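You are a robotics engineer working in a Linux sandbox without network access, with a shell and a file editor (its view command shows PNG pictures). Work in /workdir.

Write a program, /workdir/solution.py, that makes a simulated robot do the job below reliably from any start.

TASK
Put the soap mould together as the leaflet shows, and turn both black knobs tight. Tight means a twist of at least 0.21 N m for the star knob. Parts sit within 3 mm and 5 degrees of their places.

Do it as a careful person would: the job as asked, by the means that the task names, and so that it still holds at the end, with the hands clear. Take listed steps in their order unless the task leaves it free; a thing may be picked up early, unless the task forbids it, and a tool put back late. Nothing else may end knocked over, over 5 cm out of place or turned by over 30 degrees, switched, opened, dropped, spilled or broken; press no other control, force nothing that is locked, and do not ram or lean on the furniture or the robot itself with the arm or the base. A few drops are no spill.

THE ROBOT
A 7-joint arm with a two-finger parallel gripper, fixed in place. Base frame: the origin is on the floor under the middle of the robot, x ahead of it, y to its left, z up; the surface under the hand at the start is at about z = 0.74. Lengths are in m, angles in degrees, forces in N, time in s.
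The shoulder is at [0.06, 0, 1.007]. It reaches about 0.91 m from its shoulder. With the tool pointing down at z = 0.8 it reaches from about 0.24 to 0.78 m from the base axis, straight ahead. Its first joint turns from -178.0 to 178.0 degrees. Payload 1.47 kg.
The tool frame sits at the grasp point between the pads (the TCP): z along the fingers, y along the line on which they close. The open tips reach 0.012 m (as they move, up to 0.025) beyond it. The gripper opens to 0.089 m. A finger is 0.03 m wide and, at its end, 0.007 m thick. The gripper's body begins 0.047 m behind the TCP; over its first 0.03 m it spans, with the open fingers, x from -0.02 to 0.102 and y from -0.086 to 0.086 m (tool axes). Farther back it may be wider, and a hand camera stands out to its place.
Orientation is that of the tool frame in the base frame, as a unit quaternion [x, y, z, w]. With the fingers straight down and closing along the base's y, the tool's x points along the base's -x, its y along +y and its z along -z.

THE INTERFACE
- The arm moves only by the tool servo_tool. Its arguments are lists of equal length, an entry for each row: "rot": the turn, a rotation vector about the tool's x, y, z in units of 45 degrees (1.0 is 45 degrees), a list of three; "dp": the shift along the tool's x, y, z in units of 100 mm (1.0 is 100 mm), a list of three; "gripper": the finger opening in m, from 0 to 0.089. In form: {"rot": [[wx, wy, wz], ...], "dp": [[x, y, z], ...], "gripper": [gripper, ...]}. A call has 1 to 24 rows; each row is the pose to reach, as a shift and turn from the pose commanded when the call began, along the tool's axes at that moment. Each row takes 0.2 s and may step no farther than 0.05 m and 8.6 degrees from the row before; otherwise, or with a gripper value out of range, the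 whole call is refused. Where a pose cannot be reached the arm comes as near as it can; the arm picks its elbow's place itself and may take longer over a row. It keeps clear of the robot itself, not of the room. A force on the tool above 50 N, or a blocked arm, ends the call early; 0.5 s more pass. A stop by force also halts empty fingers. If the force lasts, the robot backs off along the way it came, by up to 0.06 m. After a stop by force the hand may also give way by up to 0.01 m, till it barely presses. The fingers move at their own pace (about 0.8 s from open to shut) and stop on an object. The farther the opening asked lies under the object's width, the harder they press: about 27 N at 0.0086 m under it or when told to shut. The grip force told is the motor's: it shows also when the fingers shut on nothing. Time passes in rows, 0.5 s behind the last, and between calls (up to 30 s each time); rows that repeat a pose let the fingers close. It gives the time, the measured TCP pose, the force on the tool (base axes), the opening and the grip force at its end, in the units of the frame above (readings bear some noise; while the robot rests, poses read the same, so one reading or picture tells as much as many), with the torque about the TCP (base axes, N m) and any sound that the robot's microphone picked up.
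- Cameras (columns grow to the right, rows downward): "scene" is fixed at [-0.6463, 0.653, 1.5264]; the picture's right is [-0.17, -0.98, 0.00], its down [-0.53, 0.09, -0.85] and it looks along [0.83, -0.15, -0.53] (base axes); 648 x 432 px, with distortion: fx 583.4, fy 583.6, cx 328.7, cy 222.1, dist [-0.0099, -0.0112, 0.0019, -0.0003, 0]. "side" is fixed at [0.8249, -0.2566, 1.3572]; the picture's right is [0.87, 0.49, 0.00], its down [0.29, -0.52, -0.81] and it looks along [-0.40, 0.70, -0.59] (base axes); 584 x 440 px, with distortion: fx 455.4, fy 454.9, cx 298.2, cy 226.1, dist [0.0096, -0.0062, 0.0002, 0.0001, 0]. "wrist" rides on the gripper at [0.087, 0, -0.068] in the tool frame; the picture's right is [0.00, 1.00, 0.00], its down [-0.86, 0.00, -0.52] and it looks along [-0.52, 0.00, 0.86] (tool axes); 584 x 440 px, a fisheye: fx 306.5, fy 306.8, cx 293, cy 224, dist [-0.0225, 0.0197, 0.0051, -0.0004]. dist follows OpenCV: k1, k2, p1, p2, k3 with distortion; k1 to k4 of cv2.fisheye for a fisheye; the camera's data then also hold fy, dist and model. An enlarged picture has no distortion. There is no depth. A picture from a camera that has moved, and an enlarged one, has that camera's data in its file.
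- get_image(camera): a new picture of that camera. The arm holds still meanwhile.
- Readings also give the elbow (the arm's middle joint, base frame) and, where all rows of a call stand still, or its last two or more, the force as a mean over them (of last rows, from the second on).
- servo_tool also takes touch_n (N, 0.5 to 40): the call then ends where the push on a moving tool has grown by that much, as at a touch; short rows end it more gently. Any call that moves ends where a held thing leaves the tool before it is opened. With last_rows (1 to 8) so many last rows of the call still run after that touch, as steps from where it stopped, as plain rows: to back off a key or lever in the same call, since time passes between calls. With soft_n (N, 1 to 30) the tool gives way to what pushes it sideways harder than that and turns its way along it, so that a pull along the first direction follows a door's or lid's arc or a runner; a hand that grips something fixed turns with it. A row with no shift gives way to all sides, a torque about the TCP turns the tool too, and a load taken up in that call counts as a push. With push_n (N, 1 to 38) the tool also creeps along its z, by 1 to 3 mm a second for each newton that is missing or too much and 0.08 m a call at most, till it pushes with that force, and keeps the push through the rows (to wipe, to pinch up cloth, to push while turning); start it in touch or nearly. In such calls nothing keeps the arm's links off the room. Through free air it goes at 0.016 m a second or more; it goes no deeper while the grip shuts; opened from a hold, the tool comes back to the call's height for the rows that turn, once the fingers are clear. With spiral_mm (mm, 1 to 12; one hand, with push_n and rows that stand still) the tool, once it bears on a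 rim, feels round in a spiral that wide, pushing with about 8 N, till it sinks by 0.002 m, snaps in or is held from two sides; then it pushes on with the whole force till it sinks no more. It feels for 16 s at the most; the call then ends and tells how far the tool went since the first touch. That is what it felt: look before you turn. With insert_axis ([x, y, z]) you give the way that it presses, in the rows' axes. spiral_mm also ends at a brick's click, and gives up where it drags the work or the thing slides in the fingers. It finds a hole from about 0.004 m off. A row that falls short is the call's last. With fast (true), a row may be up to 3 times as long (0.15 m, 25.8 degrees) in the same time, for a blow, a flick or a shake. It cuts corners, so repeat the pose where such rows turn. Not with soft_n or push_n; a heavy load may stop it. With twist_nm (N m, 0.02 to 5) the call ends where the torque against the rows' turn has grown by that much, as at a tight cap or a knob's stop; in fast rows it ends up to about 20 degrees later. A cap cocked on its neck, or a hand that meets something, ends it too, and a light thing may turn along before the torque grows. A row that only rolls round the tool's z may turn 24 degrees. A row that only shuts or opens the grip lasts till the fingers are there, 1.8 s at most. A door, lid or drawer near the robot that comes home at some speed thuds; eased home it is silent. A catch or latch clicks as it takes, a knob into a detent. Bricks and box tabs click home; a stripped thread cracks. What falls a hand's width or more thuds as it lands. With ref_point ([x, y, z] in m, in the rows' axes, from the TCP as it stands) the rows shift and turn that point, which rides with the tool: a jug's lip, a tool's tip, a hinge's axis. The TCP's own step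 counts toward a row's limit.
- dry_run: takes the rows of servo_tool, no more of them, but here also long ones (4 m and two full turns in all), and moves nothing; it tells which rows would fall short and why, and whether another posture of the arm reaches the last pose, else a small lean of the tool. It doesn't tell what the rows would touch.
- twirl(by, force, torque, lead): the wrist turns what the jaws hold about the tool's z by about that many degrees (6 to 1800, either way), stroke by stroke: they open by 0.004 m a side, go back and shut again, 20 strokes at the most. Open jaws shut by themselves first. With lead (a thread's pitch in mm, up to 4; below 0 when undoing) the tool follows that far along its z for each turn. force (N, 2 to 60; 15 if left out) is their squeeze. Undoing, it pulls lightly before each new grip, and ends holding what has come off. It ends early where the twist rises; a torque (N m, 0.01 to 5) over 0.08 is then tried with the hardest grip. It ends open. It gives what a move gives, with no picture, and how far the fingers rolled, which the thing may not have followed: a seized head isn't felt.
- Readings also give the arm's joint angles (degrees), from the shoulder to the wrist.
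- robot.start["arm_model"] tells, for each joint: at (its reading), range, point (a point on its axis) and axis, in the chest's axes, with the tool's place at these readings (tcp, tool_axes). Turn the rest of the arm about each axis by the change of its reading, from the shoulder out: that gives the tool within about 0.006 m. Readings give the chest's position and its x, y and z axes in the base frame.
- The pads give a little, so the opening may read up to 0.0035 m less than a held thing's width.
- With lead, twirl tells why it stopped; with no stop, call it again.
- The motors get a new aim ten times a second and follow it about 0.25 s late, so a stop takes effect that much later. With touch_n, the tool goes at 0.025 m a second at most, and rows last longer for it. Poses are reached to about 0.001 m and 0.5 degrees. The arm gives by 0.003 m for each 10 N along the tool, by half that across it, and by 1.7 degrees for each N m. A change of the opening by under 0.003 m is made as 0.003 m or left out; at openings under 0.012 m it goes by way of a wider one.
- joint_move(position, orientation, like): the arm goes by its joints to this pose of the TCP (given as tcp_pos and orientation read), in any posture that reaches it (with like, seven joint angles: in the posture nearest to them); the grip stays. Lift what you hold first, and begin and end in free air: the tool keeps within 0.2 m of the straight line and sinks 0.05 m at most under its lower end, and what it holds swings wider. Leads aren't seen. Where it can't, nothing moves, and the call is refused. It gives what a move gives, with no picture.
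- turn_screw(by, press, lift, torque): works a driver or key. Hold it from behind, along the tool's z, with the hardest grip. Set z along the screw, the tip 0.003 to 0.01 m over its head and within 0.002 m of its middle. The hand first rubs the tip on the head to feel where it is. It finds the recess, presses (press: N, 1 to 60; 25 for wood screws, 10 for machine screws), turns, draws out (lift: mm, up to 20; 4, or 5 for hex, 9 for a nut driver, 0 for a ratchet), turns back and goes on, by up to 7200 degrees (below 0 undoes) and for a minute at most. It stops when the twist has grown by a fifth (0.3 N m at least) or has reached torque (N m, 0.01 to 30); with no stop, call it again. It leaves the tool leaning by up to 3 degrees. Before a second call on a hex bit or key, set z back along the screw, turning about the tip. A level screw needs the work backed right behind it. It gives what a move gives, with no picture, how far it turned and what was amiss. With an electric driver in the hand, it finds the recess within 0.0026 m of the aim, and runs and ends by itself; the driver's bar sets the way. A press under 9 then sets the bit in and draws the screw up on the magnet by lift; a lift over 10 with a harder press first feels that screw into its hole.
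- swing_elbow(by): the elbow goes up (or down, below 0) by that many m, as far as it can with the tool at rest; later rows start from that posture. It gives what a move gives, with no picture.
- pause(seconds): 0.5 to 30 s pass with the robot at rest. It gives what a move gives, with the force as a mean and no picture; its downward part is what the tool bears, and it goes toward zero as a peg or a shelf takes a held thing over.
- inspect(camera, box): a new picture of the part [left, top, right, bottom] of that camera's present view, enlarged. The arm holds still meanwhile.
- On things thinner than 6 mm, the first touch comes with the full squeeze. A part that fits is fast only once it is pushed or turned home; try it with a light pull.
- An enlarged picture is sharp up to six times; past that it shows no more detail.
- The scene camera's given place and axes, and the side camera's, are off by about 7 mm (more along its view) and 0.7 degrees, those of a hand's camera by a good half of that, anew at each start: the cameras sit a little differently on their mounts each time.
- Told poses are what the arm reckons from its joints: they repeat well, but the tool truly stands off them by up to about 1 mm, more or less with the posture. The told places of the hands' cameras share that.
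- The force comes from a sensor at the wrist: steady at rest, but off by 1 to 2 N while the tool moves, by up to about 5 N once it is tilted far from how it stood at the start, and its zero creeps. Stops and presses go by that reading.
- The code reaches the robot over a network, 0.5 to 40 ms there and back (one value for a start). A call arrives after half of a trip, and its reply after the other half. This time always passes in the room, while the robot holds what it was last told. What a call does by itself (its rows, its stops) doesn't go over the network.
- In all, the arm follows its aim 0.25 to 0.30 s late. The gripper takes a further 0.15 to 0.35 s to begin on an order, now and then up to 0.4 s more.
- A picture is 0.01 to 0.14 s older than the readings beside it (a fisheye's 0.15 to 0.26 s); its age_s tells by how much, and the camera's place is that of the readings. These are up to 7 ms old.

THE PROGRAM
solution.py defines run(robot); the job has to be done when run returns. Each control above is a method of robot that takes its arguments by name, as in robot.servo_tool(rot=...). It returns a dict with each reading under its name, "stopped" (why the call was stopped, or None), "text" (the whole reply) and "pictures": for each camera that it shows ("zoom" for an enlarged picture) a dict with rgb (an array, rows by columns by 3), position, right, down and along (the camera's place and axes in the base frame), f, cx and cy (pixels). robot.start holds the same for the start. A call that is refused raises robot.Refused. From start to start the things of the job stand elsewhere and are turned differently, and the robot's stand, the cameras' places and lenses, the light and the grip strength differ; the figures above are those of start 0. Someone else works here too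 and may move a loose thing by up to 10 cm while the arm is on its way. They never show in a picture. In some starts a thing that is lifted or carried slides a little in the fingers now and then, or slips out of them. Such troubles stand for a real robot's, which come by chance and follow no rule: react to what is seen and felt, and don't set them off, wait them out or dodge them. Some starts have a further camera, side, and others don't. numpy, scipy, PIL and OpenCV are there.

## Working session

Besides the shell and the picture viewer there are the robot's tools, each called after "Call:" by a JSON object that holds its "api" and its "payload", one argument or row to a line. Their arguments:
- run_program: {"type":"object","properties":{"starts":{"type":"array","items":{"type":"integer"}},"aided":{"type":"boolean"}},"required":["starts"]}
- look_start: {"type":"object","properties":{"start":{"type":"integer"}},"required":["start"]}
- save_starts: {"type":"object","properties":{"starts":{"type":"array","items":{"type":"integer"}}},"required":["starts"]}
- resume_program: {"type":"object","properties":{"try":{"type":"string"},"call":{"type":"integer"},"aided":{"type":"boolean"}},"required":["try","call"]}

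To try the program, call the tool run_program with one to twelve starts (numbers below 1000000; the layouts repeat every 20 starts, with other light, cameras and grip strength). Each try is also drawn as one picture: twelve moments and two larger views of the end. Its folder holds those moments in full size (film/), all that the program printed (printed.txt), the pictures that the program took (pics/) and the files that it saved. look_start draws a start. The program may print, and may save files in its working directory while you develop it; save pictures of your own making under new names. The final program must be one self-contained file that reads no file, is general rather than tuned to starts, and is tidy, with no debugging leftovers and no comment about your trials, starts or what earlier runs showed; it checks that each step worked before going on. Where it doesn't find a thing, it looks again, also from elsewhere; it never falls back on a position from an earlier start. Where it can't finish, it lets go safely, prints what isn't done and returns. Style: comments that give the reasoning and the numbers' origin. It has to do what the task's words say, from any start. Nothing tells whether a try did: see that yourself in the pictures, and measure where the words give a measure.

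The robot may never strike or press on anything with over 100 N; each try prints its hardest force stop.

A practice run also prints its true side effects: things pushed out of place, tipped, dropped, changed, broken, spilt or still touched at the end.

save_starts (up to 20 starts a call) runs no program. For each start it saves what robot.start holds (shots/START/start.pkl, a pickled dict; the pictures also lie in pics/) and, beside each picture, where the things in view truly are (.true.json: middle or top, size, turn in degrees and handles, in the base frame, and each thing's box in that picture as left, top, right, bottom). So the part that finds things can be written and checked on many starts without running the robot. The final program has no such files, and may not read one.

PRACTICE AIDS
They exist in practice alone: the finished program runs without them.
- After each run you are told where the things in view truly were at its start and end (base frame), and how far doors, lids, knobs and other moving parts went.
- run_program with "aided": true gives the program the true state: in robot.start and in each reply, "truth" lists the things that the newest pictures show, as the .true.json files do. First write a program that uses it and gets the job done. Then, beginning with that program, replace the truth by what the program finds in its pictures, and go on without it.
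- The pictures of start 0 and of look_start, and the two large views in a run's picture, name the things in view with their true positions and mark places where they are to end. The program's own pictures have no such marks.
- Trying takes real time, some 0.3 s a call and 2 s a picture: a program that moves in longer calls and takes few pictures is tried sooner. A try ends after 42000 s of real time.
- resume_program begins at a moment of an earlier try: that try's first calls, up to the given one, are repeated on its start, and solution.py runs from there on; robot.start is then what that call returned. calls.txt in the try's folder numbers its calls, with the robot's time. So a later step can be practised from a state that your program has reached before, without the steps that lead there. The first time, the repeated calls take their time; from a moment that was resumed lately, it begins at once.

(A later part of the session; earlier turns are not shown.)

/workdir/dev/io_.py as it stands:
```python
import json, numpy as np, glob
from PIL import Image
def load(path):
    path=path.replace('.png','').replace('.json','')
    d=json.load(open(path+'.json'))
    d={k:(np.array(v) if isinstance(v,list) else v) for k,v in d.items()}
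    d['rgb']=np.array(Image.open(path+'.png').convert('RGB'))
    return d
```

```bash
cd /workdir && cat src/e_arm.py src/f_job.py dev/debug_tail.py dev/lib.py
```

```text
# ---------------------------------------------------------------- the arm

SHOULDER_AT = np.array([0.06, 0.0, 1.007])
WIDE_OPEN = 0.089
CARRY_Z = TABLE + 0.185  # TCP height at which a held board clears the studs by 2 cm
FLIP = turn("x", 180)    # from a level frame to the tool pointing down


class GiveUp(Exception):
    """A step cannot be finished."""


def hand_at(position, yaw, pitch=0.0, roll=0.0):
    """Fingers down, camera on the `yaw` side; a positive pitch raises the camera."""
    return pose(position) @ turn("ZYX", (yaw, -pitch, roll)) @ FLIP


def hand_angles(tool):
    return Rotation.from_matrix((tool @ FLIP)[:3, :3]).as_euler("ZYX", degrees=True) * (1, -1, 1)


def azimuth(point):
    return np.degrees(np.arctan2(point[1] - SHOULDER_AT[1], point[0] - SHOULDER_AT[0]))


def outward(point):
    return unit((point - SHOULDER_AT) * (1, 1, 0))


def wrist_turn(tool):
    """How far the last joint is turned from its middle, where the camera faces outward."""
    return wrap(heading(tool) - azimuth(apply(tool, (0, 0, -0.247))))


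def stretch(tool):
    """Shoulder to wrist, 0.649 m at most; the wrist lies 0.247 m behind and 0.076 m beside the TCP."""
    arm = apply(tool, (0, 0, -0.247)) - SHOULDER_AT
    along = arm @ tool[:3, 2]
    return np.hypot(along, np.linalg.norm(arm - along * tool[:3, 2]) - 0.076)


def raised(tool, height):
    return shift(z=max(0.0, height - tool[2, 3])) @ tool


def reachable(tool):
    """Whether the pose and the way down to it leave 2 cm of stretch and 35 degrees of wrist spare."""
    return max(stretch(tool), stretch(raised(tool, CARRY_Z))) < 0.63 and abs(wrist_turn(tool)) < 140


def within_reach(tool):
    """The pose, drawn in toward the shoulder as far as it must be."""
    for _ in range(200):
        if stretch(tool) < 0.635:
            break
        tool = pose(-3 * MM * outward(tool[:3, 3])) @ tool
    return tool


def blend(a, b, share):
    return a @ from_vector(share * to_vector(inverse(a) @ b))


class Arm:
    """Moves to poses in the base frame, and takes pictures with the hand's camera."""

    def __init__(self, robot):
        self.robot = robot
        self.read(robot.start)
        self.aim = self.tool
        self.asked = WIDE_OPEN
        self.mount = np.eye(4)
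        self.camera_in_tool = inverse(self.tool) @ Picture(robot.start["pictures"]["wrist"]).told

    def read(self, reply):
        self.reply = reply
        self.tool = pose(reply["tcp_pos"], Rotation.from_quat(reply["orientation"]).as_matrix())
        self.opening = reply["gripper_width"]
        self.force = np.array(reply.get("mean force", reply["wrist_force"]))

    def follow(self, path, loaded=False, **options):
        """Go through the poses, a row each. False if something stopped the arm or it fell short.

        Rows count from the commanded pose, which isn't told, so it is tracked in `aim`. Poses are
        only reached to 1 mm, so a reading corrects it in part, and not at all under load.
        """
        for first in range(0, len(path), 24):
            part = path[first:first + 24]
            rows = np.array([to_vector(inverse(self.aim) @ goal) for goal in part])
            self.read(self.robot.servo_tool(rot=(rows[:, 3:] / (np.pi / 4)).tolist(), dp=(10 * rows[:, :3]).tolist(),
                                            gripper=[float(self.asked)] * len(part), **options))
            distance, angle = gap(part[-1], self.tool)
            if self.reply["stopped"] or (not loaded and (distance > 5 * MM or angle > 2)):
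                self.aim = self.tool
                return False
            self.aim = part[-1] if loaded else blend(part[-1], self.tool, 0.35)
        return True

    def move(self, goal, step=0.02, rest=0, **options):
        """Go straight to a pose by `step` a row, then stand still for `rest` rows."""
        distance, angle = gap(self.aim, goal)
        count = int(max(distance / step, angle / 7)) + 1
        path = [blend(self.aim, goal, (k + 1) / count) for k in range(count)]
        return self.follow(path + [goal] * rest, **options)

    def travel(self, goal):
        """Go up, over everything on the table and down to a pose in free air."""
        start, end = raised(self.aim, CARRY_Z), raised(goal, CARRY_Z)
        first, last = hand_angles(start), hand_angles(end)
        # The wrist cannot pass 175 degrees, so it turns by way of its middle.
        joint = -self.reply["joint angles"][6]
        swing = (wrist_turn(end) - joint - wrap(wrist_turn(start) - joint)
                 + wrap(azimuth(end[:3, 3]) - azimuth(start[:3, 3])))
        last[0] = first[0] + swing + wrap(last[0] - first[0] - swing)
        # While the hand turns, its way bows toward the robot, so a long part misses the leaflet;
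        # it never comes nearer than 0.28 m to the shoulder.
        middle = (start[:3, 3] + end[:3, 3]) / 2
        room = np.linalg.norm((middle - SHOULDER_AT)[:2]) - 0.28
        distance = gap(start, end)[0]
        bow = -outward(middle) * max(min(0.08, abs(swing) / 1000, room), -distance / 2)
        count = int(max((distance + 3.2 * np.linalg.norm(bow)) / 0.035, np.abs(last - first).sum() / 7.5)) + 1
        corners = [within_reach(hand_at(start[:3, 3] + t * (end - start)[:3, 3] + np.sin(np.pi * t) * bow,
                                        *(first + t * (last - first)))) for t in np.linspace(0, 1, count + 1)]
        path = [self.aim]
        for corner in corners + [goal]:
            distance, angle = gap(path[-1], corner)
            count = int(max(distance / 0.036, angle / 8)) + 1
            path += [blend(path[-1], corner, (k + 1) / count) for k in range(count)]
        return self.follow(path[1:] + [goal] * 2)

    def set_opening(self, opening, **options):
        """Move the fingers; the rows cover their 0.75 s of delay and their way."""
        self.asked = float(np.clip(opening, 0, WIDE_OPEN))
        self.follow([self.aim] * 3, loaded=True, **options)

    def picture(self, data):
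        picture = Picture(data, self.mount)
        # The camera's axes are told ten times finer than the tool's quaternion.
        self.camera_in_tool = blend(self.camera_in_tool, inverse(self.tool) @ picture.told, 0.15)
        picture.tool = picture.told @ inverse(self.camera_in_tool)
        picture.hidden_by = [(hand_shape(self.opening), picture.tool)]
        return picture

    def look(self):
        return self.picture(self.robot.get_image(camera="wrist")["pictures"]["wrist"])

    def zoom(self, wide, points):
        """An enlarged picture of the region of a wide one that holds the points."""
        pixels = wide.project(points)
        low = np.clip(pixels.min(axis=0) - 12, 0, wide.size - 40).astype(int)
        high = np.clip(pixels.max(axis=0) + 12, low + 40, wide.size).astype(int)
        reply = self.robot.inspect(camera="wrist", box=low.tolist() + high.tolist())
        return self.picture(reply["pictures"]["zoom"])

    def view(self, target, distance, side=0.0, pitch=28.0):
        """Look at a point with the wrist turned by `side`; pitched by 28 degrees, the camera looks down."""
        tool = hand_at((0, 0, 0), azimuth(target) + side, pitch)
        spot = apply(tool @ self.camera_in_tool, (0, -0.08 * distance, distance))
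        self.travel(within_reach(raised(pose(target - spot) @ tool, CARRY_Z)))
        return self.look()


# ---------------------------------------------------------------- the job

class Job:
    def __init__(self, robot):
        self.robot, self.arm = robot, Arm(robot)
        self.plate = None
        self.placed = []

    # ------------------------------------------------------------ the plate and the camera's mount

    def plate_guesses(self):
        """Where the plate may be: from the fixed cameras, and failing that all round the robot."""
        found = [f for name, data in self.robot.start["pictures"].items() if name != "wrist"
                 for f in find(Picture(data), PLATE, shift(z=TABLE + PLATE_TOP), (0.3, 0.0), 0.7,
                               (10, 10, 10, 1, 1, 3), cell=3 * MM, count=5) if f.share > 0.6]
        yield from (f.place[:3, 3] for f in sorted(found, key=lambda f: -f.share))
        for angle in (30, 0, 60, -30, 90, -60, -90):
            yield apply(shift(*SHOULDER_AT[:2]) @ turn("z", angle), (0.5, 0, TABLE))

    def find_plate(self):
        for spot in self.plate_guesses():
            found = find(self.arm.view(spot, 0.36), PLATE, shift(z=TABLE + PLATE_TOP), spot, 0.22,
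                         (10, 10, 10, 1, 1, 3), cell=2 * MM, count=5)
            if found and found[0].share > 0.62:
                self.plate = found[0].place
                return
        raise GiveUp("the plate is not in sight")

    def calibrate(self):
        """Find how the hand's camera really sits (some 4 mm and 0.4 degrees off what is told).

        With the right mount, the plate comes out level and in one place from every side.
        """
        views = []
        for side, pitch in ((100, 0), (50, 25), (0, 0), (-50, 25), (-100, 0)):
            picture = self.arm.view(self.plate[:3, 3], 0.27, side, pitch)
            found = find(picture, PLATE, shift(z=TABLE + PLATE_TOP), self.plate[:3, 3], 0.12,
                         (10, 10, 10, 1.5, 1.5, 3), cell=2 * MM, count=4)
            if found and found[0].share > 0.62:
                self.plate = found[0].place
                views.append((picture.told, inverse(picture.camera) @ self.plate))
        if len(views) < 4:
            return False
        level = shift(*self.plate[:2, 3], TABLE + PLATE_TOP) @ turn("z", heading(self.plate))
        views = [(told, seen @ turn("z", 180 * round(heading(inverse(level) @ told @ seen) / 180)))
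                 for told, seen in views]

        def plate_of(x):
            return level @ from_vector(np.r_[x[6:9], 0, 0, x[9]])

        def errors(x):
            # In units of what is to be expected: the arm errs by 0.5 mm and 0.15 degrees.
            apart = [to_vector(inverse(plate_of(x)) @ told @ from_vector(x[:6]) @ seen) for told, seen in views]
            return np.r_[np.ravel(apart / np.repeat([0.5 * MM, np.radians(0.15)], 3)),
                         x[:3] / (6 * MM), x[3:6] / np.radians(0.7), x[8] / MM]

        solution = least_squares(errors, np.zeros(10), x_scale=1e-3, loss="soft_l1")
        if np.abs(solution.fun).max() > 6:
            return False
        self.arm.mount, self.plate = from_vector(solution.x[:6]), plate_of(solution.x)
        return True

    def obstacles(self):
        return [(kind.shape, self.plate @ seat) for kind, seat in self.placed]

    def scenery(self):
        return [(PLATE.shape, self.plate)] + self.obstacles()

    # ------------------------------------------------------------ finding the parts

    def rests(self, kind):
        """How a part stands when it is ready to be taken, and how far it may differ from that."""
        if kind is BAR:
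            return shift(z=TABLE + 15 * MM), (5, 5, 7, 8, 3, 3)
        return shift(z=TABLE + TRAY_FLOOR + kind.height / 2), (5, 5, 2, 1, 0.5, 10 if kind is KNOB else 3)

    def search(self, kind):
        """Look left and right of the plate, then farther round it, for a loose part."""
        middle = self.plate[:3, 3]
        out = outward(middle)
        left = np.cross(UP, out) * (1 if kind in (SIDE, BAR) else -1)
        for across, ahead in ((0.29, -0.02), (-0.29, -0.02), (0, -0.05), (0.42, -0.1), (0.3, -0.2), (0.35, 0.08)):
            spot = middle + across * left + ahead * out
            picture = self.arm.view(spot, 0.36)
            rest, slack = self.rests(kind)
            found = [f for f in find(picture, kind, rest, spot, 0.22, slack, self.scenery()) if f.share > 0.55
                     and not any(k is kind and overlap(k, self.plate @ seat, f.place) for k, seat in self.placed)]
            if found:
                return found[0].place
        raise GiveUp(f"no {kind.name} is in sight")

    # ------------------------------------------------------------ taking a part

    def plan_grip(self, kind, place, seat):
        """The cheapest tool pose in the part's frame that reaches both the part and its seat."""
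        offsets = {SIDE: [0.005], END: [0.021], DIVIDER: [0.0], BAR: [0.03], KNOB: [0.0]}[kind]
        depth = {BAR: 12 * MM, KNOB: 14 * MM}.get(kind, 22 * MM)
        options = []
        for spin in range(0, 360, kind.symmetry):
            for offset in offsets:
                for pitch in range(0, 1 if kind is KNOB else 36, 5):
                    sink = depth - (0.015 * np.sin(np.radians(pitch)) if kind is BAR else 0)
                    grip = (turn("z", spin) @ hand_at((offset, 0, kind.height / 2 - sink), 0, pitch)
                            @ shift(z=-tip_reach(kind.width)))
                    goal = self.goal(kind, seat, grip)
                    if reachable(place @ grip) and reachable(goal):
                        cost = 20 * pitch + abs(wrist_turn(place @ grip)) + abs(wrist_turn(goal))
                        options.append((cost, len(options), grip))
        if not options:
            raise GiveUp(f"the {kind.name} is out of reach")
        return min(options)[2]

    def goal(self, kind, seat, grip):
        """The tool pose that seats a held part, whichever way round suits the arm."""
        goals = [self.plate @ seat @ turn("z", spin) @ grip for spin in range(0, 360, kind.symmetry)]
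        return min(goals, key=lambda goal: (not reachable(goal), abs(wrist_turn(goal))))

    def take(self, kind, seat):
        arm = self.arm
        place = self.search(kind)
        grip = self.plan_grip(kind, place, seat)
        arm.asked = kind.width + 0.024
        arm.travel(shift(z=0.08) @ place @ grip)
        for height, reach in ((0.032, 5 * MM), (0, 2 * MM)):
            picture = arm.look()
            if kind is KNOB:
                picture = arm.zoom(picture, apply(place, kind.shape.corners()))
            found = fit([picture], kind.shape, place, self.rests(kind)[1], reach, self.scenery())
            place = found.place
            if height:
                arm.move(shift(z=height) @ place @ grip, rest=2)
        arm.move(place @ grip, 4 * MM, touch_n=6)
        arm.set_opening(0)
        arm.follow([arm.aim] * 2, loaded=True)
        self.held(kind, grip)
        arm.move(shift(z=0.025) @ arm.aim, 6 * MM, rest=2)
        return self.held(kind, grip)[0]

    def held(self, kind, grip):
        arm = self.arm
        picture = arm.look()
        guess = picture.tool @ inverse(grip)
        close = arm.zoom(picture, apply(guess, kind.shape.corners())) if kind is KNOB else picture
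        found = fit([close], kind.shape, guess, (4, 0.7, 4, 0.3, 3, 0.5), 3 * MM)
        return inverse(found.place) @ picture.tool, picture

    def put(self, kind, seat, grip):
        arm = self.arm
        entry = {SIDE: GROOVE_DEPTH, BAR: STUD_TOP - SHOULDER, KNOB: STUD_TOP - SHOULDER - BAR.height}.get(kind, 0.055)
        arm.travel(raised(self.goal(kind, seat, grip), CARRY_Z))
        for height in (0.012, 0.004):
            grip, picture = self.held(kind, grip)
            others = self.obstacles() + [(kind.shape, picture.tool @ inverse(grip))]
            self.plate = fit([picture], PLATE.shape, self.plate, (3, 3, 1, 0.1, 0.1, 1), 3 * MM, others).place
            goal = self.goal(kind, seat, grip)
            arm.move(shift(z=entry + height) @ goal, rest=2)
        arm.move(shift(z=-2 * MM) @ goal, 1.5 * MM, touch_n=6)
        print("PUT", kind.name, np.round(to_vector(inverse(goal) @ arm.tool)[:3] * 1000, 1))
        arm.move(shift(z=-3 * MM) @ arm.aim, 1.5 * MM, rest=3, loaded=True)
        print("PRESS", kind.name, np.round(to_vector(inverse(goal) @ arm.tool)[:3] * 1000, 1), arm.force)
        arm.move(shift(z=3 * MM) @ arm.aim, loaded=True)
        if kind is KNOB:
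            for _ in range(4):
                arm.read(self.robot.twirl(by=1800, force=20, torque=0.3, lead=1.25))
                print(arm.reply["text"])
                arm.aim, arm.asked = arm.tool, arm.opening
                arm.look()
                if arm.reply["stopped"]:
                    break
        arm.set_opening(kind.width + 6 * MM)
        arm.move(shift(z=0.05) @ arm.aim, 8 * MM)
        arm.asked = 0.06
        arm.move(shift(z=0.04) @ arm.aim, rest=2)
        found = fit([arm.look()], kind.shape, self.plate @ seat, (2, 2, 2, 1, 1, 1), 3 * MM, self.scenery())
        self.placed.append((kind, seat))

    def assemble(self):
        self.find_plate()
        self.calibrate()
        for kind, seat in STEPS:
            self.put(kind, seat, self.take(kind, seat))


STEPS = ([(SIDE, shift(0, side * GROOVE_Y, SIDE.height / 2 - GROOVE_DEPTH)) for side in (-1, 1)]
         + [(kind, shift(side * x, 0, kind.height / 2) @ turn("z", 90))
            for kind, x in ((END, END_X), (DIVIDER, DIVIDER_X)) for side in (-1, 1)]
         + [(BAR, shift(z=SHOULDER + BAR.height / 2))]
         + [(KNOB, shift(side * STUD_X, 0, SHOULDER + BAR.height + KNOB.height / 2)) for side in (-1, 1)])


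def run(robot):
    Job(robot).assemble()


# ======== dev logging (not part of the final program)
import pickle as _pk, sys as _sys, traceback as _tb
np.set_printoptions(suppress=True, linewidth=200, precision=1)
_log = open('log.txt', 'w', buffering=1); _n = [0]; _fits = []; _states = {}
def _vec(a): v = to_vector(a); return np.r_[v[:3] * 1000, np.degrees(v[3:])]
def _s(v): return '[' + ' '.join(f'{x:.1f}' for x in v) + ']'
def _who():
    f = _sys._getframe(2); names = []
    while f:
        if isinstance(f.f_locals.get('self'), Job): names.append(f.f_code.co_name); _who.job = f.f_locals['self']
        f = f.f_back
    return '<'.join(n for n in names[:2] if n != 'assemble')
class _Spy:
    def __init__(s, r): s._r = r; s.start = r.start; s.Refused = r.Refused
    def __getattr__(s, name):
        def call(**kw):
            r = getattr(s._r, name)(**kw); _n[0] += 1
            who = _who()
            if 'tcp_pos' in r and name not in ('get_image', 'inspect'):
                extra = [l for l in r['text'].split('\n') if l.split(':')[0] not in ('clock','tcp_pos','orientation','wrist_force','mean force','ft_torque','gripper_width','grasp_force','joint angles','elbow','chest position','chest axes') and not l.startswith('joints allow')]
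                extra = ' | '.join(extra).replace("the force on the tool changed by as much as was asked; the commanded pose now lies on the row's line, as far along as the tool got", 'TOUCH')
                print(_n[0], 'M', who, name[:5], len(kw.get('dp', [])), {k: v for k, v in kw.items() if k not in ('rot', 'dp', 'gripper')} or '', f"t{r['clock']}", _s(np.array(r['tcp_pos']) * 1000), 'F', _s(r.get('mean force', r['wrist_force'])), f"Tz{r['ft_torque'][2]} w{r['gripper_width']*1000:.1f} g{r['grasp_force']} j7:{r['joint angles'][6]:.0f}", extra, file=_log)
            return r
        return call
_fit0, _find0 = fit, find
_names = {id(k.shape): k.name for k in list(globals().values()) if isinstance(k, Kind)}
def _keep(p, shape, place): _fits.append((_n[0], _names.get(id(shape)), place, p.camera, p.lens, [(s.boxes, q) for s, q in p.hidden_by]))
def fit(pictures, shape, guess, *a, **k):
    f = _fit0(pictures, shape, guess, *a, **k)
    if isinstance(_sys._getframe(1).f_locals.get('self'), Job):
        print(_n[0], '  fit', _who(), _names.get(id(shape)), f'{f.share:.2f} n{f.count} d', _s(_vec(inverse(guess) @ f.place)), '@', _s(f.place[:3, 3] * 1000), f'{heading(f.place):.1f}', file=_log); _keep(pictures[-1], shape, f.place)
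    return f
def find(picture, kind, *a, **k):
    F = _find0(picture, kind, *a, **k)
    print(_n[0], '  find', _who(), kind.name, *[f'{f.share:.2f} n{f.count}{_s(f.place[:3, 3] * 1000)}{heading(f.place):.0f}/{tilt(f.place):.0f}' for f in F[:4]], file=_log)
    for f in F[:4]: _keep(picture, kind.shape, f.place)
    return F
_print = print
def print(*a, file=None, **k):
    if file is None: _print(_n[0], 'PRINT', *a, file=_log)
    else: _print(*a, file=file)
_run0 = run
def run(robot):
    try: _run0(_Spy(robot))
    except Exception: _print(_tb.format_exc(), file=_log); _print(_tb.format_exc()[-600:])
    finally: _pk.dump(_fits, open('fits.pkl', 'wb'))
import sys,pickle,time,os; sys.path+=['/workdir','/workdir/dev']
from io_ import *; from mont import mont; from tr import truth
for f in sorted(glob.glob('/workdir/src/[a-y]_*.py')): exec(compile(open(f).read(),f,'exec'))
np.set_printoptions(suppress=True,linewidth=170,precision=2)
def vec(a): v=to_vector(a); return np.r_[v[:3]*1000,np.degrees(v[3:])]
def draw(pic,items,scale=1.5,others=()):
    im=cv2.resize(pic.rgb,None,fx=scale,fy=scale,interpolation=cv2.INTER_CUBIC)
    for s,p in items:
        m=EdgeMatch(pic,s,p,[o for o in list(items)+list(others) if o[1] is not p],1.2*MM)
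        if not m.count: continue
        miss,w,wd=m.residuals(p,0.3*MM)
        for (u,v),ok in zip(m.pixels,np.abs(miss)<1.5*wd):
            cv2.circle(im,(int(((u+.5)*scale-.5)*16),int(((v+.5)*scale-.5)*16)),12,(0,200,0) if ok else (255,0,0),-1,cv2.LINE_AA,4)
    return im
```

Call:
{"api": "run_program", "payload": {
  "starts": [2],
  "aided": true
}}

```text
start 2: the program ran to its end; ended at 495 s after 252 calls; force stops 1, the hardest at 50 N; side effects: none; picture: runs/009_start2/film.png
truly, at the start (base frame, m): soap mould plate middle [0.352, 0.515, 0.789], turned -44.0 degrees; mould side board middle [0.078, 0.752, 0.775], turned 48.0 degrees; mould end board middle [0.505, 0.356, 0.772], turned 43.0 degrees; mould divider middle [0.543, 0.315, 0.772], turned 43.0 degrees; mould side board middle [0.13, 0.705, 0.775], turned 48.0 degrees; mould end board middle [0.581, 0.274, 0.772], turned 43.0 degrees; mould divider middle [0.619, 0.233, 0.772], turned 43.0 degrees; wooden clamp bar middle [0.186, 0.655, 0.759], turned 48.0 degrees; star knob middle [0.434, 0.241, 0.754], turned -47.0 degrees; star knob middle [0.502, 0.168, 0.754], turned -47.0 degrees; second soap mould tray middle [0.526, 0.259, 0.749], turned -47.0 degrees; soap mould leaflet middle [0.594, 0.697, 0.873], turned -52.0 degrees
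truly, at the end (base frame, m): soap mould plate middle [0.352, 0.515, 0.789], turned -44.0 degrees; mould side board middle [0.383, 0.548, 0.782], turned 136.0 degrees; mould end board middle [0.412, 0.458, 0.785], turned 46.0 degrees; mould divider middle [0.372, 0.496, 0.786], turned 46.0 degrees; mould side board middle [0.321, 0.484, 0.782], turned 136.0 degrees; mould end board middle [0.292, 0.574, 0.785], turned 46.0 degrees; mould divider middle [0.329, 0.532, 0.812], turned 46.0 degrees; wooden clamp bar middle [0.379, 0.533, 0.841], turned 119.0 degrees; star knob middle [0.432, 0.437, 0.839], turned 71.0 degrees; star knob middle [0.124, 0.663, 0.767], turned -100.0 degrees; second soap mould tray middle [0.236, 0.689, 0.828], turned -100.0 degrees; first soap mould tray middle [0.133, 0.702, 0.749], turned -42.0 degrees; soap mould leaflet middle [0.594, 0.697, 0.873], turned -52.0 degrees
```

```bash
cd /workdir && cut -c1-230 runs/009_start2/log.txt | head -150
```

```text
0   find plate_guesses<find_plate plate 0.90 n861[355.3 515.5 758.4]135/1 0.32 n855[444.5 602.3 759.9]134/1
0   find plate_guesses<find_plate plate 0.90 n841[347.1 513.6 757.3]136/0
1 M find_plate servo 24  t6.5 [327.9 467.0 1019.1] F [0.0 -0.4 -0.4] Tz0.02 w88.8 g0.1 j7:-5 
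2   find find_plate plate 0.89 n858[356.2 519.4 762.8]135/0
3 M calibrate servo 22  t11.7 [325.3 530.6 938.6] F [-0.1 -0.3 -0.3] Tz0.01 w88.8 g0.1 j7:-90 
4   find calibrate plate 0.86 n863[344.0 518.4 758.7]136/1
5 M calibrate servo 14  t15.2 [360.3 476.7 932.5] F [0.6 -0.4 -0.5] Tz0.0 w88.8 g0.0 j7:-76 
6   find calibrate plate 0.84 n853[349.7 521.5 762.4]135/1
7 M calibrate servo 15  t19.0 [366.2 550.0 938.2] F [-0.0 -0.3 -0.5] Tz-0.01 w88.8 g0.1 j7:5 
8   find calibrate plate 0.90 n844[356.3 521.6 758.5]136/1
9 M calibrate servo 15  t22.8 [312.8 513.3 932.3] F [-0.8 -0.5 0.1] Tz0.03 w88.8 g0.0 j7:81 
10   find calibrate plate 0.87 n807[358.1 514.9 762.3]135/1
11 M calibrate servo 15  t26.6 [383.8 492.9 937.9] F [-0.1 -0.1 -0.2] Tz0.01 w88.8 g0.0 j7:97 
12   find calibrate plate 0.87 n796[357.1 508.3 759.2]136/1 0.33 n723[454.5 589.4 759.7]136/1
13 M search<take servo 24  t32.2 [86.7 585.3 1018.3] F [0.0 -0.3 -0.5] Tz0.0 w88.8 g0.1 j7:2 
14 M search<take servo 1  t33.0 [86.8 585.1 1018.2] F [0.0 -0.3 -0.9] Tz0.01 w88.8 g0.1 j7:1 
15   find search<take side board 0.82 n473[77.9 752.3 775.1]48/1 0.66 n473[129.9 705.7 775.0]48/1
16 M take servo 15  t37.9 [75.4 749.4 886.8] F [-0.2 -0.3 -0.4] Tz0.02 w34.1 g0.0 j7:55 
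17   fit take side board 0.88 n320 d [-0.9 -0.0 -0.1 -0.1 -0.1 -0.0] @ [77.3 751.6 775.1] 47.8
18 M take servo 5  t39.5 [74.6 748.3 838.3] F [-0.1 -0.3 -0.3] Tz0.01 w34.1 g0.1 j7:57 
19   fit take side board 0.90 n303 d [0.0 -0.4 -0.7 -0.3 -0.1 0.0] @ [77.6 751.3 774.4] 47.9
20 M take servo 9 {'touch_n': 6} t41.9 [75.9 748.6 805.5] F [-0.4 -0.1 -0.4] Tz-0.02 w34.1 g0.0 j7:58 
21 M take servo 3  t43.6 [75.1 748.9 805.6] F [-0.5 -0.5 -0.1] Tz-0.04 w10.1 g27.7 j7:58 
22 M take servo 2  t44.6 [75.1 749.0 805.6] F [-0.6 -0.8 -0.1] Tz-0.04 w10.1 g27.9 j7:58 
23   fit held<take side board 0.88 n188 d [-0.2 -0.5 0.9 0.0 -0.2 -0.2] @ [77.6 750.9 774.9] 47.7
24 M take servo 7  t46.6 [75.4 748.7 830.4] F [-0.3 -0.7 -1.4] Tz0.0 w10.1 g28.4 j7:57 
25   fit held<take side board 0.87 n188 d [-0.2 -0.6 0.8 0.0 -0.2 -0.2] @ [77.9 750.6 799.6] 47.7
26 M put servo 24  t51.9 [384.4 544.5 925.8] F [0.4 -0.1 -1.8] Tz0.0 w10.1 g28.2 j7:-82 
27   fit held<put side board 0.87 n188 d [-0.0 0.1 -0.1 0.0 0.0 -0.0] @ [382.0 546.9 894.6] 135.6
27   fit put plate 0.92 n461 d [0.5 0.3 -0.1 0.0 -0.0 -0.1] @ [350.8 514.9 757.2] 135.6
28 M put servo 7  t54.0 [383.6 544.4 830.5] F [0.6 -0.3 -2.0] Tz-0.01 w10.1 g27.8 j7:-84 
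29   fit held<put side board 0.75 n188 d [0.0 -0.1 -0.1 0.0 -0.2 0.1] @ [381.7 547.0 799.4] 135.7
29   fit put plate 0.89 n351 d [-0.5 -0.5 0.1 0.0 0.0 0.1] @ [351.4 514.8 757.2] 135.7
30 M put servo 3  t55.1 [384.6 544.5 822.9] F [0.3 -0.2 -2.0] Tz0.01 w10.1 g27.8 j7:-84 
31 M put servo 9 {'touch_n': 6} t57.5 [385.5 545.3 813.0] F [0.3 -1.0 2.0] Tz0.0 w10.1 g28.0 j7:-84 
31 PRINT PUT side board [ 0.2  1.1 -0.5]
32 M put servo 5  t59.0 [385.4 545.3 813.0] F [-0.1 -2.4 6.5] Tz0.02 w10.1 g27.9 j7:-84 
32 PRINT PRESS side board [ 0.2  1.1 -0.4] [-0.1 -2.4  6.5]
33 M put servo 1  t59.8 [385.4 545.2 813.0] F [0.9 -0.2 2.0] Tz0.0 w10.1 g27.8 j7:-84 
34 M put servo 3  t61.4 [384.7 544.6 810.5] F [0.4 -0.6 0.2] Tz-0.02 w16.3 g0.1 j7:-84 
35 M put servo 7  t63.3 [385.0 544.1 860.0] F [0.6 -0.4 -0.9] Tz-0.01 w16.3 g0.0 j7:-83 
36 M put servo 5  t64.9 [385.1 544.5 900.7] F [0.6 -0.4 -0.8] Tz0.0 w59.5 g0.0 j7:-82 
37   fit put side board 0.78 n320 d [0.3 -0.4 -0.4 0.1 0.0 -0.1] @ [383.0 547.5 781.2] 135.6
38 M search<take servo 19  t69.2 [86.9 585.1 1018.3] F [0.6 -0.5 -0.5] Tz0.05 w59.5 g0.0 j7:3 
39   find search<take side board 0.68 n473[129.9 705.7 774.6]48/1 0.52 n373[275.8 514.5 774.6]136/0
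40 M take servo 14  t73.3 [130.3 706.0 887.1] F [-0.1 -0.3 -0.5] Tz0.01 w33.6 g0.0 j7:52 
41   fit take side board 0.87 n314 d [-1.0 -0.7 -0.1 -0.5 -0.0 0.1] @ [129.7 704.6 774.5] 47.9
42 M take servo 5  t74.9 [129.9 704.8 839.9] F [-0.2 -0.3 -0.2] Tz0.01 w33.6 g0.0 j7:53 
43   fit take side board 0.92 n300 d [-0.1 -0.5 0.3 -0.4 -0.0 0.0] @ [130.0 704.1 774.8] 47.9
44 M take servo 8 {'touch_n': 6} t77.1 [130.6 705.0 807.8] F [-0.1 -0.4 -0.4] Tz0.0 w33.6 g0.1 j7:54 
45 M take servo 3  t78.9 [130.5 705.0 807.7] F [-0.2 -0.3 -0.5] Tz0.02 w10.1 g27.9 j7:54 
46 M take servo 2  t79.8 [130.5 705.0 807.7] F [-0.3 -0.1 -0.5] Tz0.02 w10.1 g28.0 j7:54 
47   fit held<take side board 0.92 n183 d [-0.7 -0.7 0.2 0.2 0.1 -0.1] @ [130.1 703.6 774.7] 47.8
48 M take servo 7  t81.8 [130.4 704.6 832.3] F [0.1 -0.3 -1.4] Tz-0.01 w10.1 g27.6 j7:54 
49   fit held<take side board 0.89 n183 d [-0.7 -0.7 0.2 0.2 0.1 -0.1] @ [130.1 703.0 799.8] 47.8
50 M put servo 22  t86.8 [317.9 482.9 925.2] F [0.3 -0.1 -1.7] Tz0.0 w10.1 g28.1 j7:-68 
51   fit held<put side board 0.89 n182 d [-0.1 0.1 -0.0 0.0 0.3 0.0] @ [319.0 482.1 892.7] 135.4
51   fit put plate 0.86 n258 d [-0.2 0.1 0.0 -0.0 0.0 -0.0] @ [351.5 514.6 757.3] 135.7
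52 M put servo 7  t88.8 [318.0 482.8 832.7] F [0.4 -0.4 -1.7] Tz-0.01 w10.1 g28.3 j7:-65 
53   fit held<put side board 0.90 n182 d [0.0 0.0 0.0 -0.0 -0.1 -0.0] @ [319.2 482.4 800.0] 135.4
53   fit put plate 0.91 n158 d [-0.7 -0.2 0.3 0.0 -0.0 -0.1] @ [352.1 514.3 757.5] 135.5
54 M put servo 3  t90.0 [319.1 481.9 824.4] F [0.3 -0.0 -1.7] Tz-0.01 w10.1 g27.8 j7:-65 
55 M put servo 8 {'touch_n': 6} t92.2 [319.5 482.9 814.3] F [0.2 -0.5 1.9] Tz0.04 w10.1 g28.1 j7:-65 
55 PRINT PUT side board [-0.   0.4  0.2]
56 M put servo 6  t93.9 [319.5 482.8 814.4] F [-0.1 -1.0 6.9] Tz0.03 w10.1 g28.5 j7:-64 
56 PRINT PRESS side board [-0.1  0.4  0.1] [-0.1 -1.   6.9]
57 M put servo 1  t94.7 [319.3 482.6 814.4] F [0.6 1.4 1.6] Tz0.05 w10.1 g27.8 j7:-65 
58 M put servo 3  t96.2 [319.2 482.1 812.8] F [0.2 0.0 0.1] Tz-0.01 w16.3 g0.2 j7:-65 
59 M put servo 7  t98.2 [319.0 482.5 863.3] F [0.2 -0.3 -0.8] Tz0.0 w16.3 g0.1 j7:-67 
60 M put servo 5  t99.7 [318.6 482.8 903.3] F [0.1 -0.1 -0.6] Tz0.0 w60.5 g0.1 j7:-68 
61   fit put side board 0.86 n314 d [0.4 0.2 -0.5 0.1 0.0 -0.1] @ [320.2 482.3 781.4] 135.4
62 M search<take servo 21  t104.5 [548.5 323.5 1018.6] F [-0.3 -0.2 0.2] Tz0.0 w60.5 g0.1 j7:5 
63   find search<take end board 0.84 n225[504.4 356.3 772.1]43/1 0.78 n219[581.1 273.9 771.9]43/0
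64 M take servo 11  t108.2 [520.3 370.3 881.9] F [0.0 0.0 -0.7] Tz0.0 w34.3 g0.1 j7:14 
65   fit take end board 0.99 n140 d [-0.5 -0.9 -0.5 -0.4 -0.1 -0.1] @ [504.6 355.3 771.5] 42.6
66 M take servo 5  t109.8 [520.1 369.5 833.4] F [-0.3 -0.1 -0.6] Tz0.0 w34.3 g0.1 j7:16 
67   fit take end board 0.99 n140 d [-0.5 -0.4 -0.0 -0.1 -0.0 0.1] @ [504.4 354.7 771.5] 42.7
68 M take servo 8 {'touch_n': 6} t112.0 [519.6 369.1 801.4] F [-0.2 -0.1 0.0] Tz0.01 w34.3 g0.0 j7:18 
69 M take servo 3  t113.7 [519.9 368.8 801.4] F [-0.4 -0.2 -0.3] Tz0.0 w10.1 g28.0 j7:18 
70 M take servo 2  t114.7 [519.9 368.9 801.4] F [-0.5 -0.3 -0.4] Tz0.0 w10.1 g28.0 j7:18 
71   fit held<take end board 0.95 n99 d [0.1 -0.5 0.6 0.2 0.1 -0.3] @ [505.1 354.7 771.3] 42.2
72 M take servo 7  t116.7 [519.9 368.9 827.0] F [-0.4 -0.4 -1.2] Tz0.0 w10.1 g28.0 j7:17 
73   fit held<take end board 0.95 n99 d [0.1 -0.6 1.0 0.2 0.3 -0.2] @ [505.1 354.2 797.3] 42.3
74 M put servo 11  t119.5 [425.8 471.4 925.3] F [-0.1 -0.0 -0.8] Tz0.0 w10.1 g28.2 j7:24 
75   fit held<put end board 0.98 n99 d [-0.1 0.1 -0.1 0.1 0.0 -0.1] @ [411.7 455.9 895.5] 45.6
75   fit put plate 0.84 n458 d [0.7 -0.2 -0.2 -0.0 -0.0 0.2] @ [351.7 514.9 757.4] 135.7
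76 M put servo 5  t121.0 [425.0 471.8 880.8] F [-0.3 -0.4 -1.1] Tz-0.01 w10.1 g28.0 j7:26 
77   fit held<put end board 0.97 n99 d [0.1 -0.0 0.0 0.1 0.0 -0.0] @ [411.2 456.3 851.1] 45.6
77   fit put plate 0.85 n410 d [-0.3 0.4 0.1 0.0 -0.0 -0.0] @ [351.6 514.4 757.4] 135.7
78 M put servo 3  t122.2 [425.2 470.9 873.7] F [-0.3 -0.3 -1.2] Tz0.0 w10.1 g28.2 j7:26 
79 M put servo 24 {'touch_n': 6} t127.6 [425.1 471.6 838.0] F [-0.7 -0.1 -0.9] Tz0.0 w10.1 g28.2 j7:27 
80 M put servo 17 {'touch_n': 6} t131.6 [425.7 472.0 814.3] F [-0.5 -0.2 1.4] Tz0.0 w10.1 g28.0 j7:28 
80 PRINT PUT end board [0.6 0.1 0.1]
81 M put servo 5  t133.1 [425.6 472.0 814.3] F [-2.2 -3.2 8.4] Tz-0.04 w10.1 g27.6 j7:28 
81 PRINT PRESS end board [ 0.5 -0.   0.1] [-2.2 -3.2  8.4]
82 M put servo 1  t133.9 [425.6 471.9 814.3] F [-0.2 0.1 3.2] Tz-0.04 w10.1 g28.4 j7:28 
83 M put servo 3  t135.8 [425.4 471.7 814.3] F [-0.2 -0.1 -0.4] Tz0.0 w16.1 g0.0 j7:28 
84 M put servo 7  t137.8 [425.2 471.5 862.4] F [-0.4 -0.1 -0.6] Tz0.0 w16.1 g0.2 j7:26 
85 M put servo 5  t139.3 [425.0 471.8 902.4] F [-0.3 -0.4 -0.2] Tz-0.01 w59.5 g0.1 j7:24 
86   fit put end board 0.95 n127 d [-0.0 -0.2 -0.8 -0.0 0.1 0.2] @ [411.1 456.4 784.0] -134.1
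87 M search<take servo 12  t142.3 [548.2 323.2 1018.4] F [-0.7 -0.6 0.1] Tz0.0 w59.5 g0.0 j7:5 
88   find search<take end board 0.79 n217[581.3 274.1 772.1]43/0
89 M take servo 10  t145.8 [596.1 288.8 882.1] F [-0.2 -0.2 -0.8] Tz0.0 w33.6 g0.0 j7:3 
90   fit take end board 0.99 n140 d [-0.8 -0.7 -0.3 0.2 -0.1 -0.0] @ [581.2 273.0 771.8] 42.7
91 M take servo 5  t147.4 [596.1 286.9 833.5] F [-0.2 -0.3 -0.2] Tz-0.01 w33.6 g0.2 j7:4 
92   fit take end board 0.95 n140 d [-0.4 -0.1 -0.0 0.2 0.0 0.0] @ [581.0 272.6 771.8] 42.7
93 M take servo 8 {'touch_n': 6} t149.6 [596.3 287.2 801.9] F [-0.4 -0.6 -0.5] Tz-0.01 w33.6 g0.1 j7:5 
94 M take servo 3  t151.3 [596.7 287.1 802.2] F [-0.3 -0.3 -0.5] Tz-0.02 w10.1 g27.9 j7:5 
95 M take servo 2  t152.3 [596.7 287.1 802.2] F [-0.6 -0.5 -0.3] Tz0.0 w10.1 g27.7 j7:5 
96   fit held<take end board 0.93 n99 d [-0.3 -0.6 -0.4 0.2 -0.2 -0.2] @ [581.3 272.1 771.3] 42.6
97 M take servo 7  t154.2 [596.6 287.4 827.4] F [-0.5 -0.6 -1.1] Tz0.0 w10.1 g27.2 j7:4 
98   fit held<take end board 0.93 n100 d [-0.4 -0.7 -0.3 0.2 -0.1 -0.2] @ [581.3 272.3 796.5] 42.6
99 M put servo 19  t158.6 [306.8 588.8 924.9] F [-0.5 -0.1 -1.1] Tz0.01 w10.1 g27.9 j7:37 
100   fit held<put end board 0.94 n99 d [0.0 0.1 0.4 0.1 0.2 -0.1] @ [292.3 573.0 894.8] 45.5
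100   fit put plate 0.84 n354 d [-0.1 0.6 -0.0 -0.0 0.0 -0.0] @ [351.3 513.9 757.4] 135.7
101 M put servo 5  t160.3 [306.3 588.2 882.6] F [-0.4 -0.4 -1.1] Tz0.0 w10.1 g27.7 j7:40 
102   fit held<put end board 0.93 n100 d [-0.0 -0.1 -0.1 0.1 0.0 0.0] @ [292.0 572.0 852.1] 45.6
102   fit put plate 0.87 n297 d [-0.1 0.0 -0.3 -0.0 -0.0 -0.0] @ [351.3 513.9 757.1] 135.6
103 M put servo 3  t161.5 [306.0 587.5 874.1] F [-0.3 -0.1 -1.3] Tz0.0 w10.1 g27.9 j7:40 
104 M put servo 24 {'touch_n': 6} t166.8 [306.3 588.2 838.8] F [-0.3 -0.4 -1.0] Tz0.0 w10.1 g27.7 j7:41 
105 M put servo 17 {'touch_n': 6} t170.8 [306.2 588.4 815.5] F [0.3 -0.6 2.7] Tz0.03 w10.1 g27.9 j7:41 
105 PRINT PUT end board [ 0.4 -0.2 -0.4]
106 M put servo 6  t172.5 [306.1 588.8 815.4] F [-0.7 -3.6 7.5] Tz0.07 w10.1 g28.0 j7:41 
106 PRINT PRESS end board [ 0.6 -0.5 -0.3] [-0.7 -3.6  7.5]
107 M put servo 1  t173.3 [305.8 588.4 815.4] F [0.0 0.1 2.4] Tz-0.01 w10.1 g27.8 j7:41 
108 M put servo 3  t175.2 [305.8 588.3 815.4] F [-0.4 -0.2 -0.2] Tz0.0 w16.1 g0.1 j7:41 
109 M put servo 7  t177.2 [305.7 588.4 863.1] F [-0.4 -0.2 -0.6] Tz0.0 w16.1 g0.1 j7:40 
110 M put servo 5  t178.8 [306.2 587.6 902.9] F [-0.3 -0.2 -0.3] Tz0.0 w60.5 g0.1 j7:38 
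111   fit put end board 0.92 n124 d [-0.2 -0.7 -0.9 0.1 -0.0 -0.0] @ [291.4 572.7 783.8] -134.4
112 M search<take servo 16  t182.5 [547.6 322.3 1018.1] F [-0.4 -0.4 0.2] Tz-0.01 w60.5 g0.1 j7:4 
113   find search<take divider 0.97 n104[542.9 315.1 772.6]43/0 0.93 n133[618.9 232.8 772.4]43/0
114 M take servo 10  t186.0 [542.7 315.0 882.3] F [-0.1 -0.2 -0.7] Tz0.0 w29.3 g0.0 j7:6 
115   fit take divider 0.99 n153 d [-0.5 -1.0 -0.2 -0.2 -0.0 -0.1] @ [543.2 314.0 772.4] 42.6
116 M take servo 5  t187.6 [543.2 313.8 834.3] F [-0.1 -0.2 -0.7] Tz0.0 w29.3 g0.0 j7:8 
117   fit take divider 0.99 n153 d [-0.3 0.1 -0.3 0.1 -0.1 -0.0] @ [542.9 313.9 772.1] 42.6
118 M take servo 9 {'touch_n': 6} t189.9 [543.2 314.4 802.5] F [-0.2 -0.4 -0.4] Tz0.01 w29.3 g0.2 j7:10 
119 M take servo 3  t191.7 [543.2 314.2 802.1] F [-0.3 -0.5 -0.5] Tz0.01 w4.8 g26.1 j7:10 
120 M take servo 2  t192.6 [543.2 314.3 802.1] F [-0.3 -0.5 -0.5] Tz0.01 w4.8 g26.4 j7:10 
121   fit held<take divider 0.98 n90 d [-0.4 -0.7 0.5 0.1 0.1 -0.4] @ [543.3 313.5 772.6] 42.3
122 M take servo 7  t194.6 [542.7 313.8 827.0] F [-0.5 -0.1 -1.1] Tz0.0 w4.8 g26.1 j7:8 
123   fit held<take divider 0.96 n92 d [-0.5 -0.7 0.2 0.1 0.0 -0.3] @ [543.1 312.9 797.0] 42.4
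124 M put servo 14  t198.0 [370.9 495.1 925.7] F [-0.3 -0.1 -0.8] Tz0.01 w4.8 g26.4 j7:28 
125   fit held<put divider 0.97 n91 d [-0.1 0.0 -0.0 0.0 0.1 -0.1] @ [371.1 494.1 895.7] 45.7
125   fit put plate 0.83 n471 d [0.0 -0.8 0.2 0.0 -0.0 0.1] @ [351.8 514.4 757.3] 135.8
126 M put servo 5  t199.6 [371.4 496.0 881.8] F [-0.2 0.0 -0.9] Tz0.0 w4.8 g26.7 j7:29 
127   fit held<put divider 0.98 n90 d [0.1 0.0 0.3 0.0 -0.0 -0.0] @ [371.7 495.3 852.1] 45.6
127   fit put plate 0.89 n373 d [-0.2 0.1 -0.1 -0.0 0.0 -0.0] @ [351.9 514.2 757.2] 135.8
128 M put servo 3  t200.8 [371.9 495.8 873.4] F [-0.1 -0.1 -0.9] Tz0.0 w4.8 g26.2 j7:30 
129 M put servo 24 {'touch_n': 6} t206.1 [372.0 495.7 837.8] F [-0.5 -0.3 -1.1] Tz-0.01 w4.8 g26.6 j7:31 
130 M put servo 17 {'touch_n': 6} t210.4 [371.9 495.6 815.0] F [-0.7 0.0 -0.7] Tz0.0 w4.8 g27.0 j7:32 stopped in row 17: TOUCH
```

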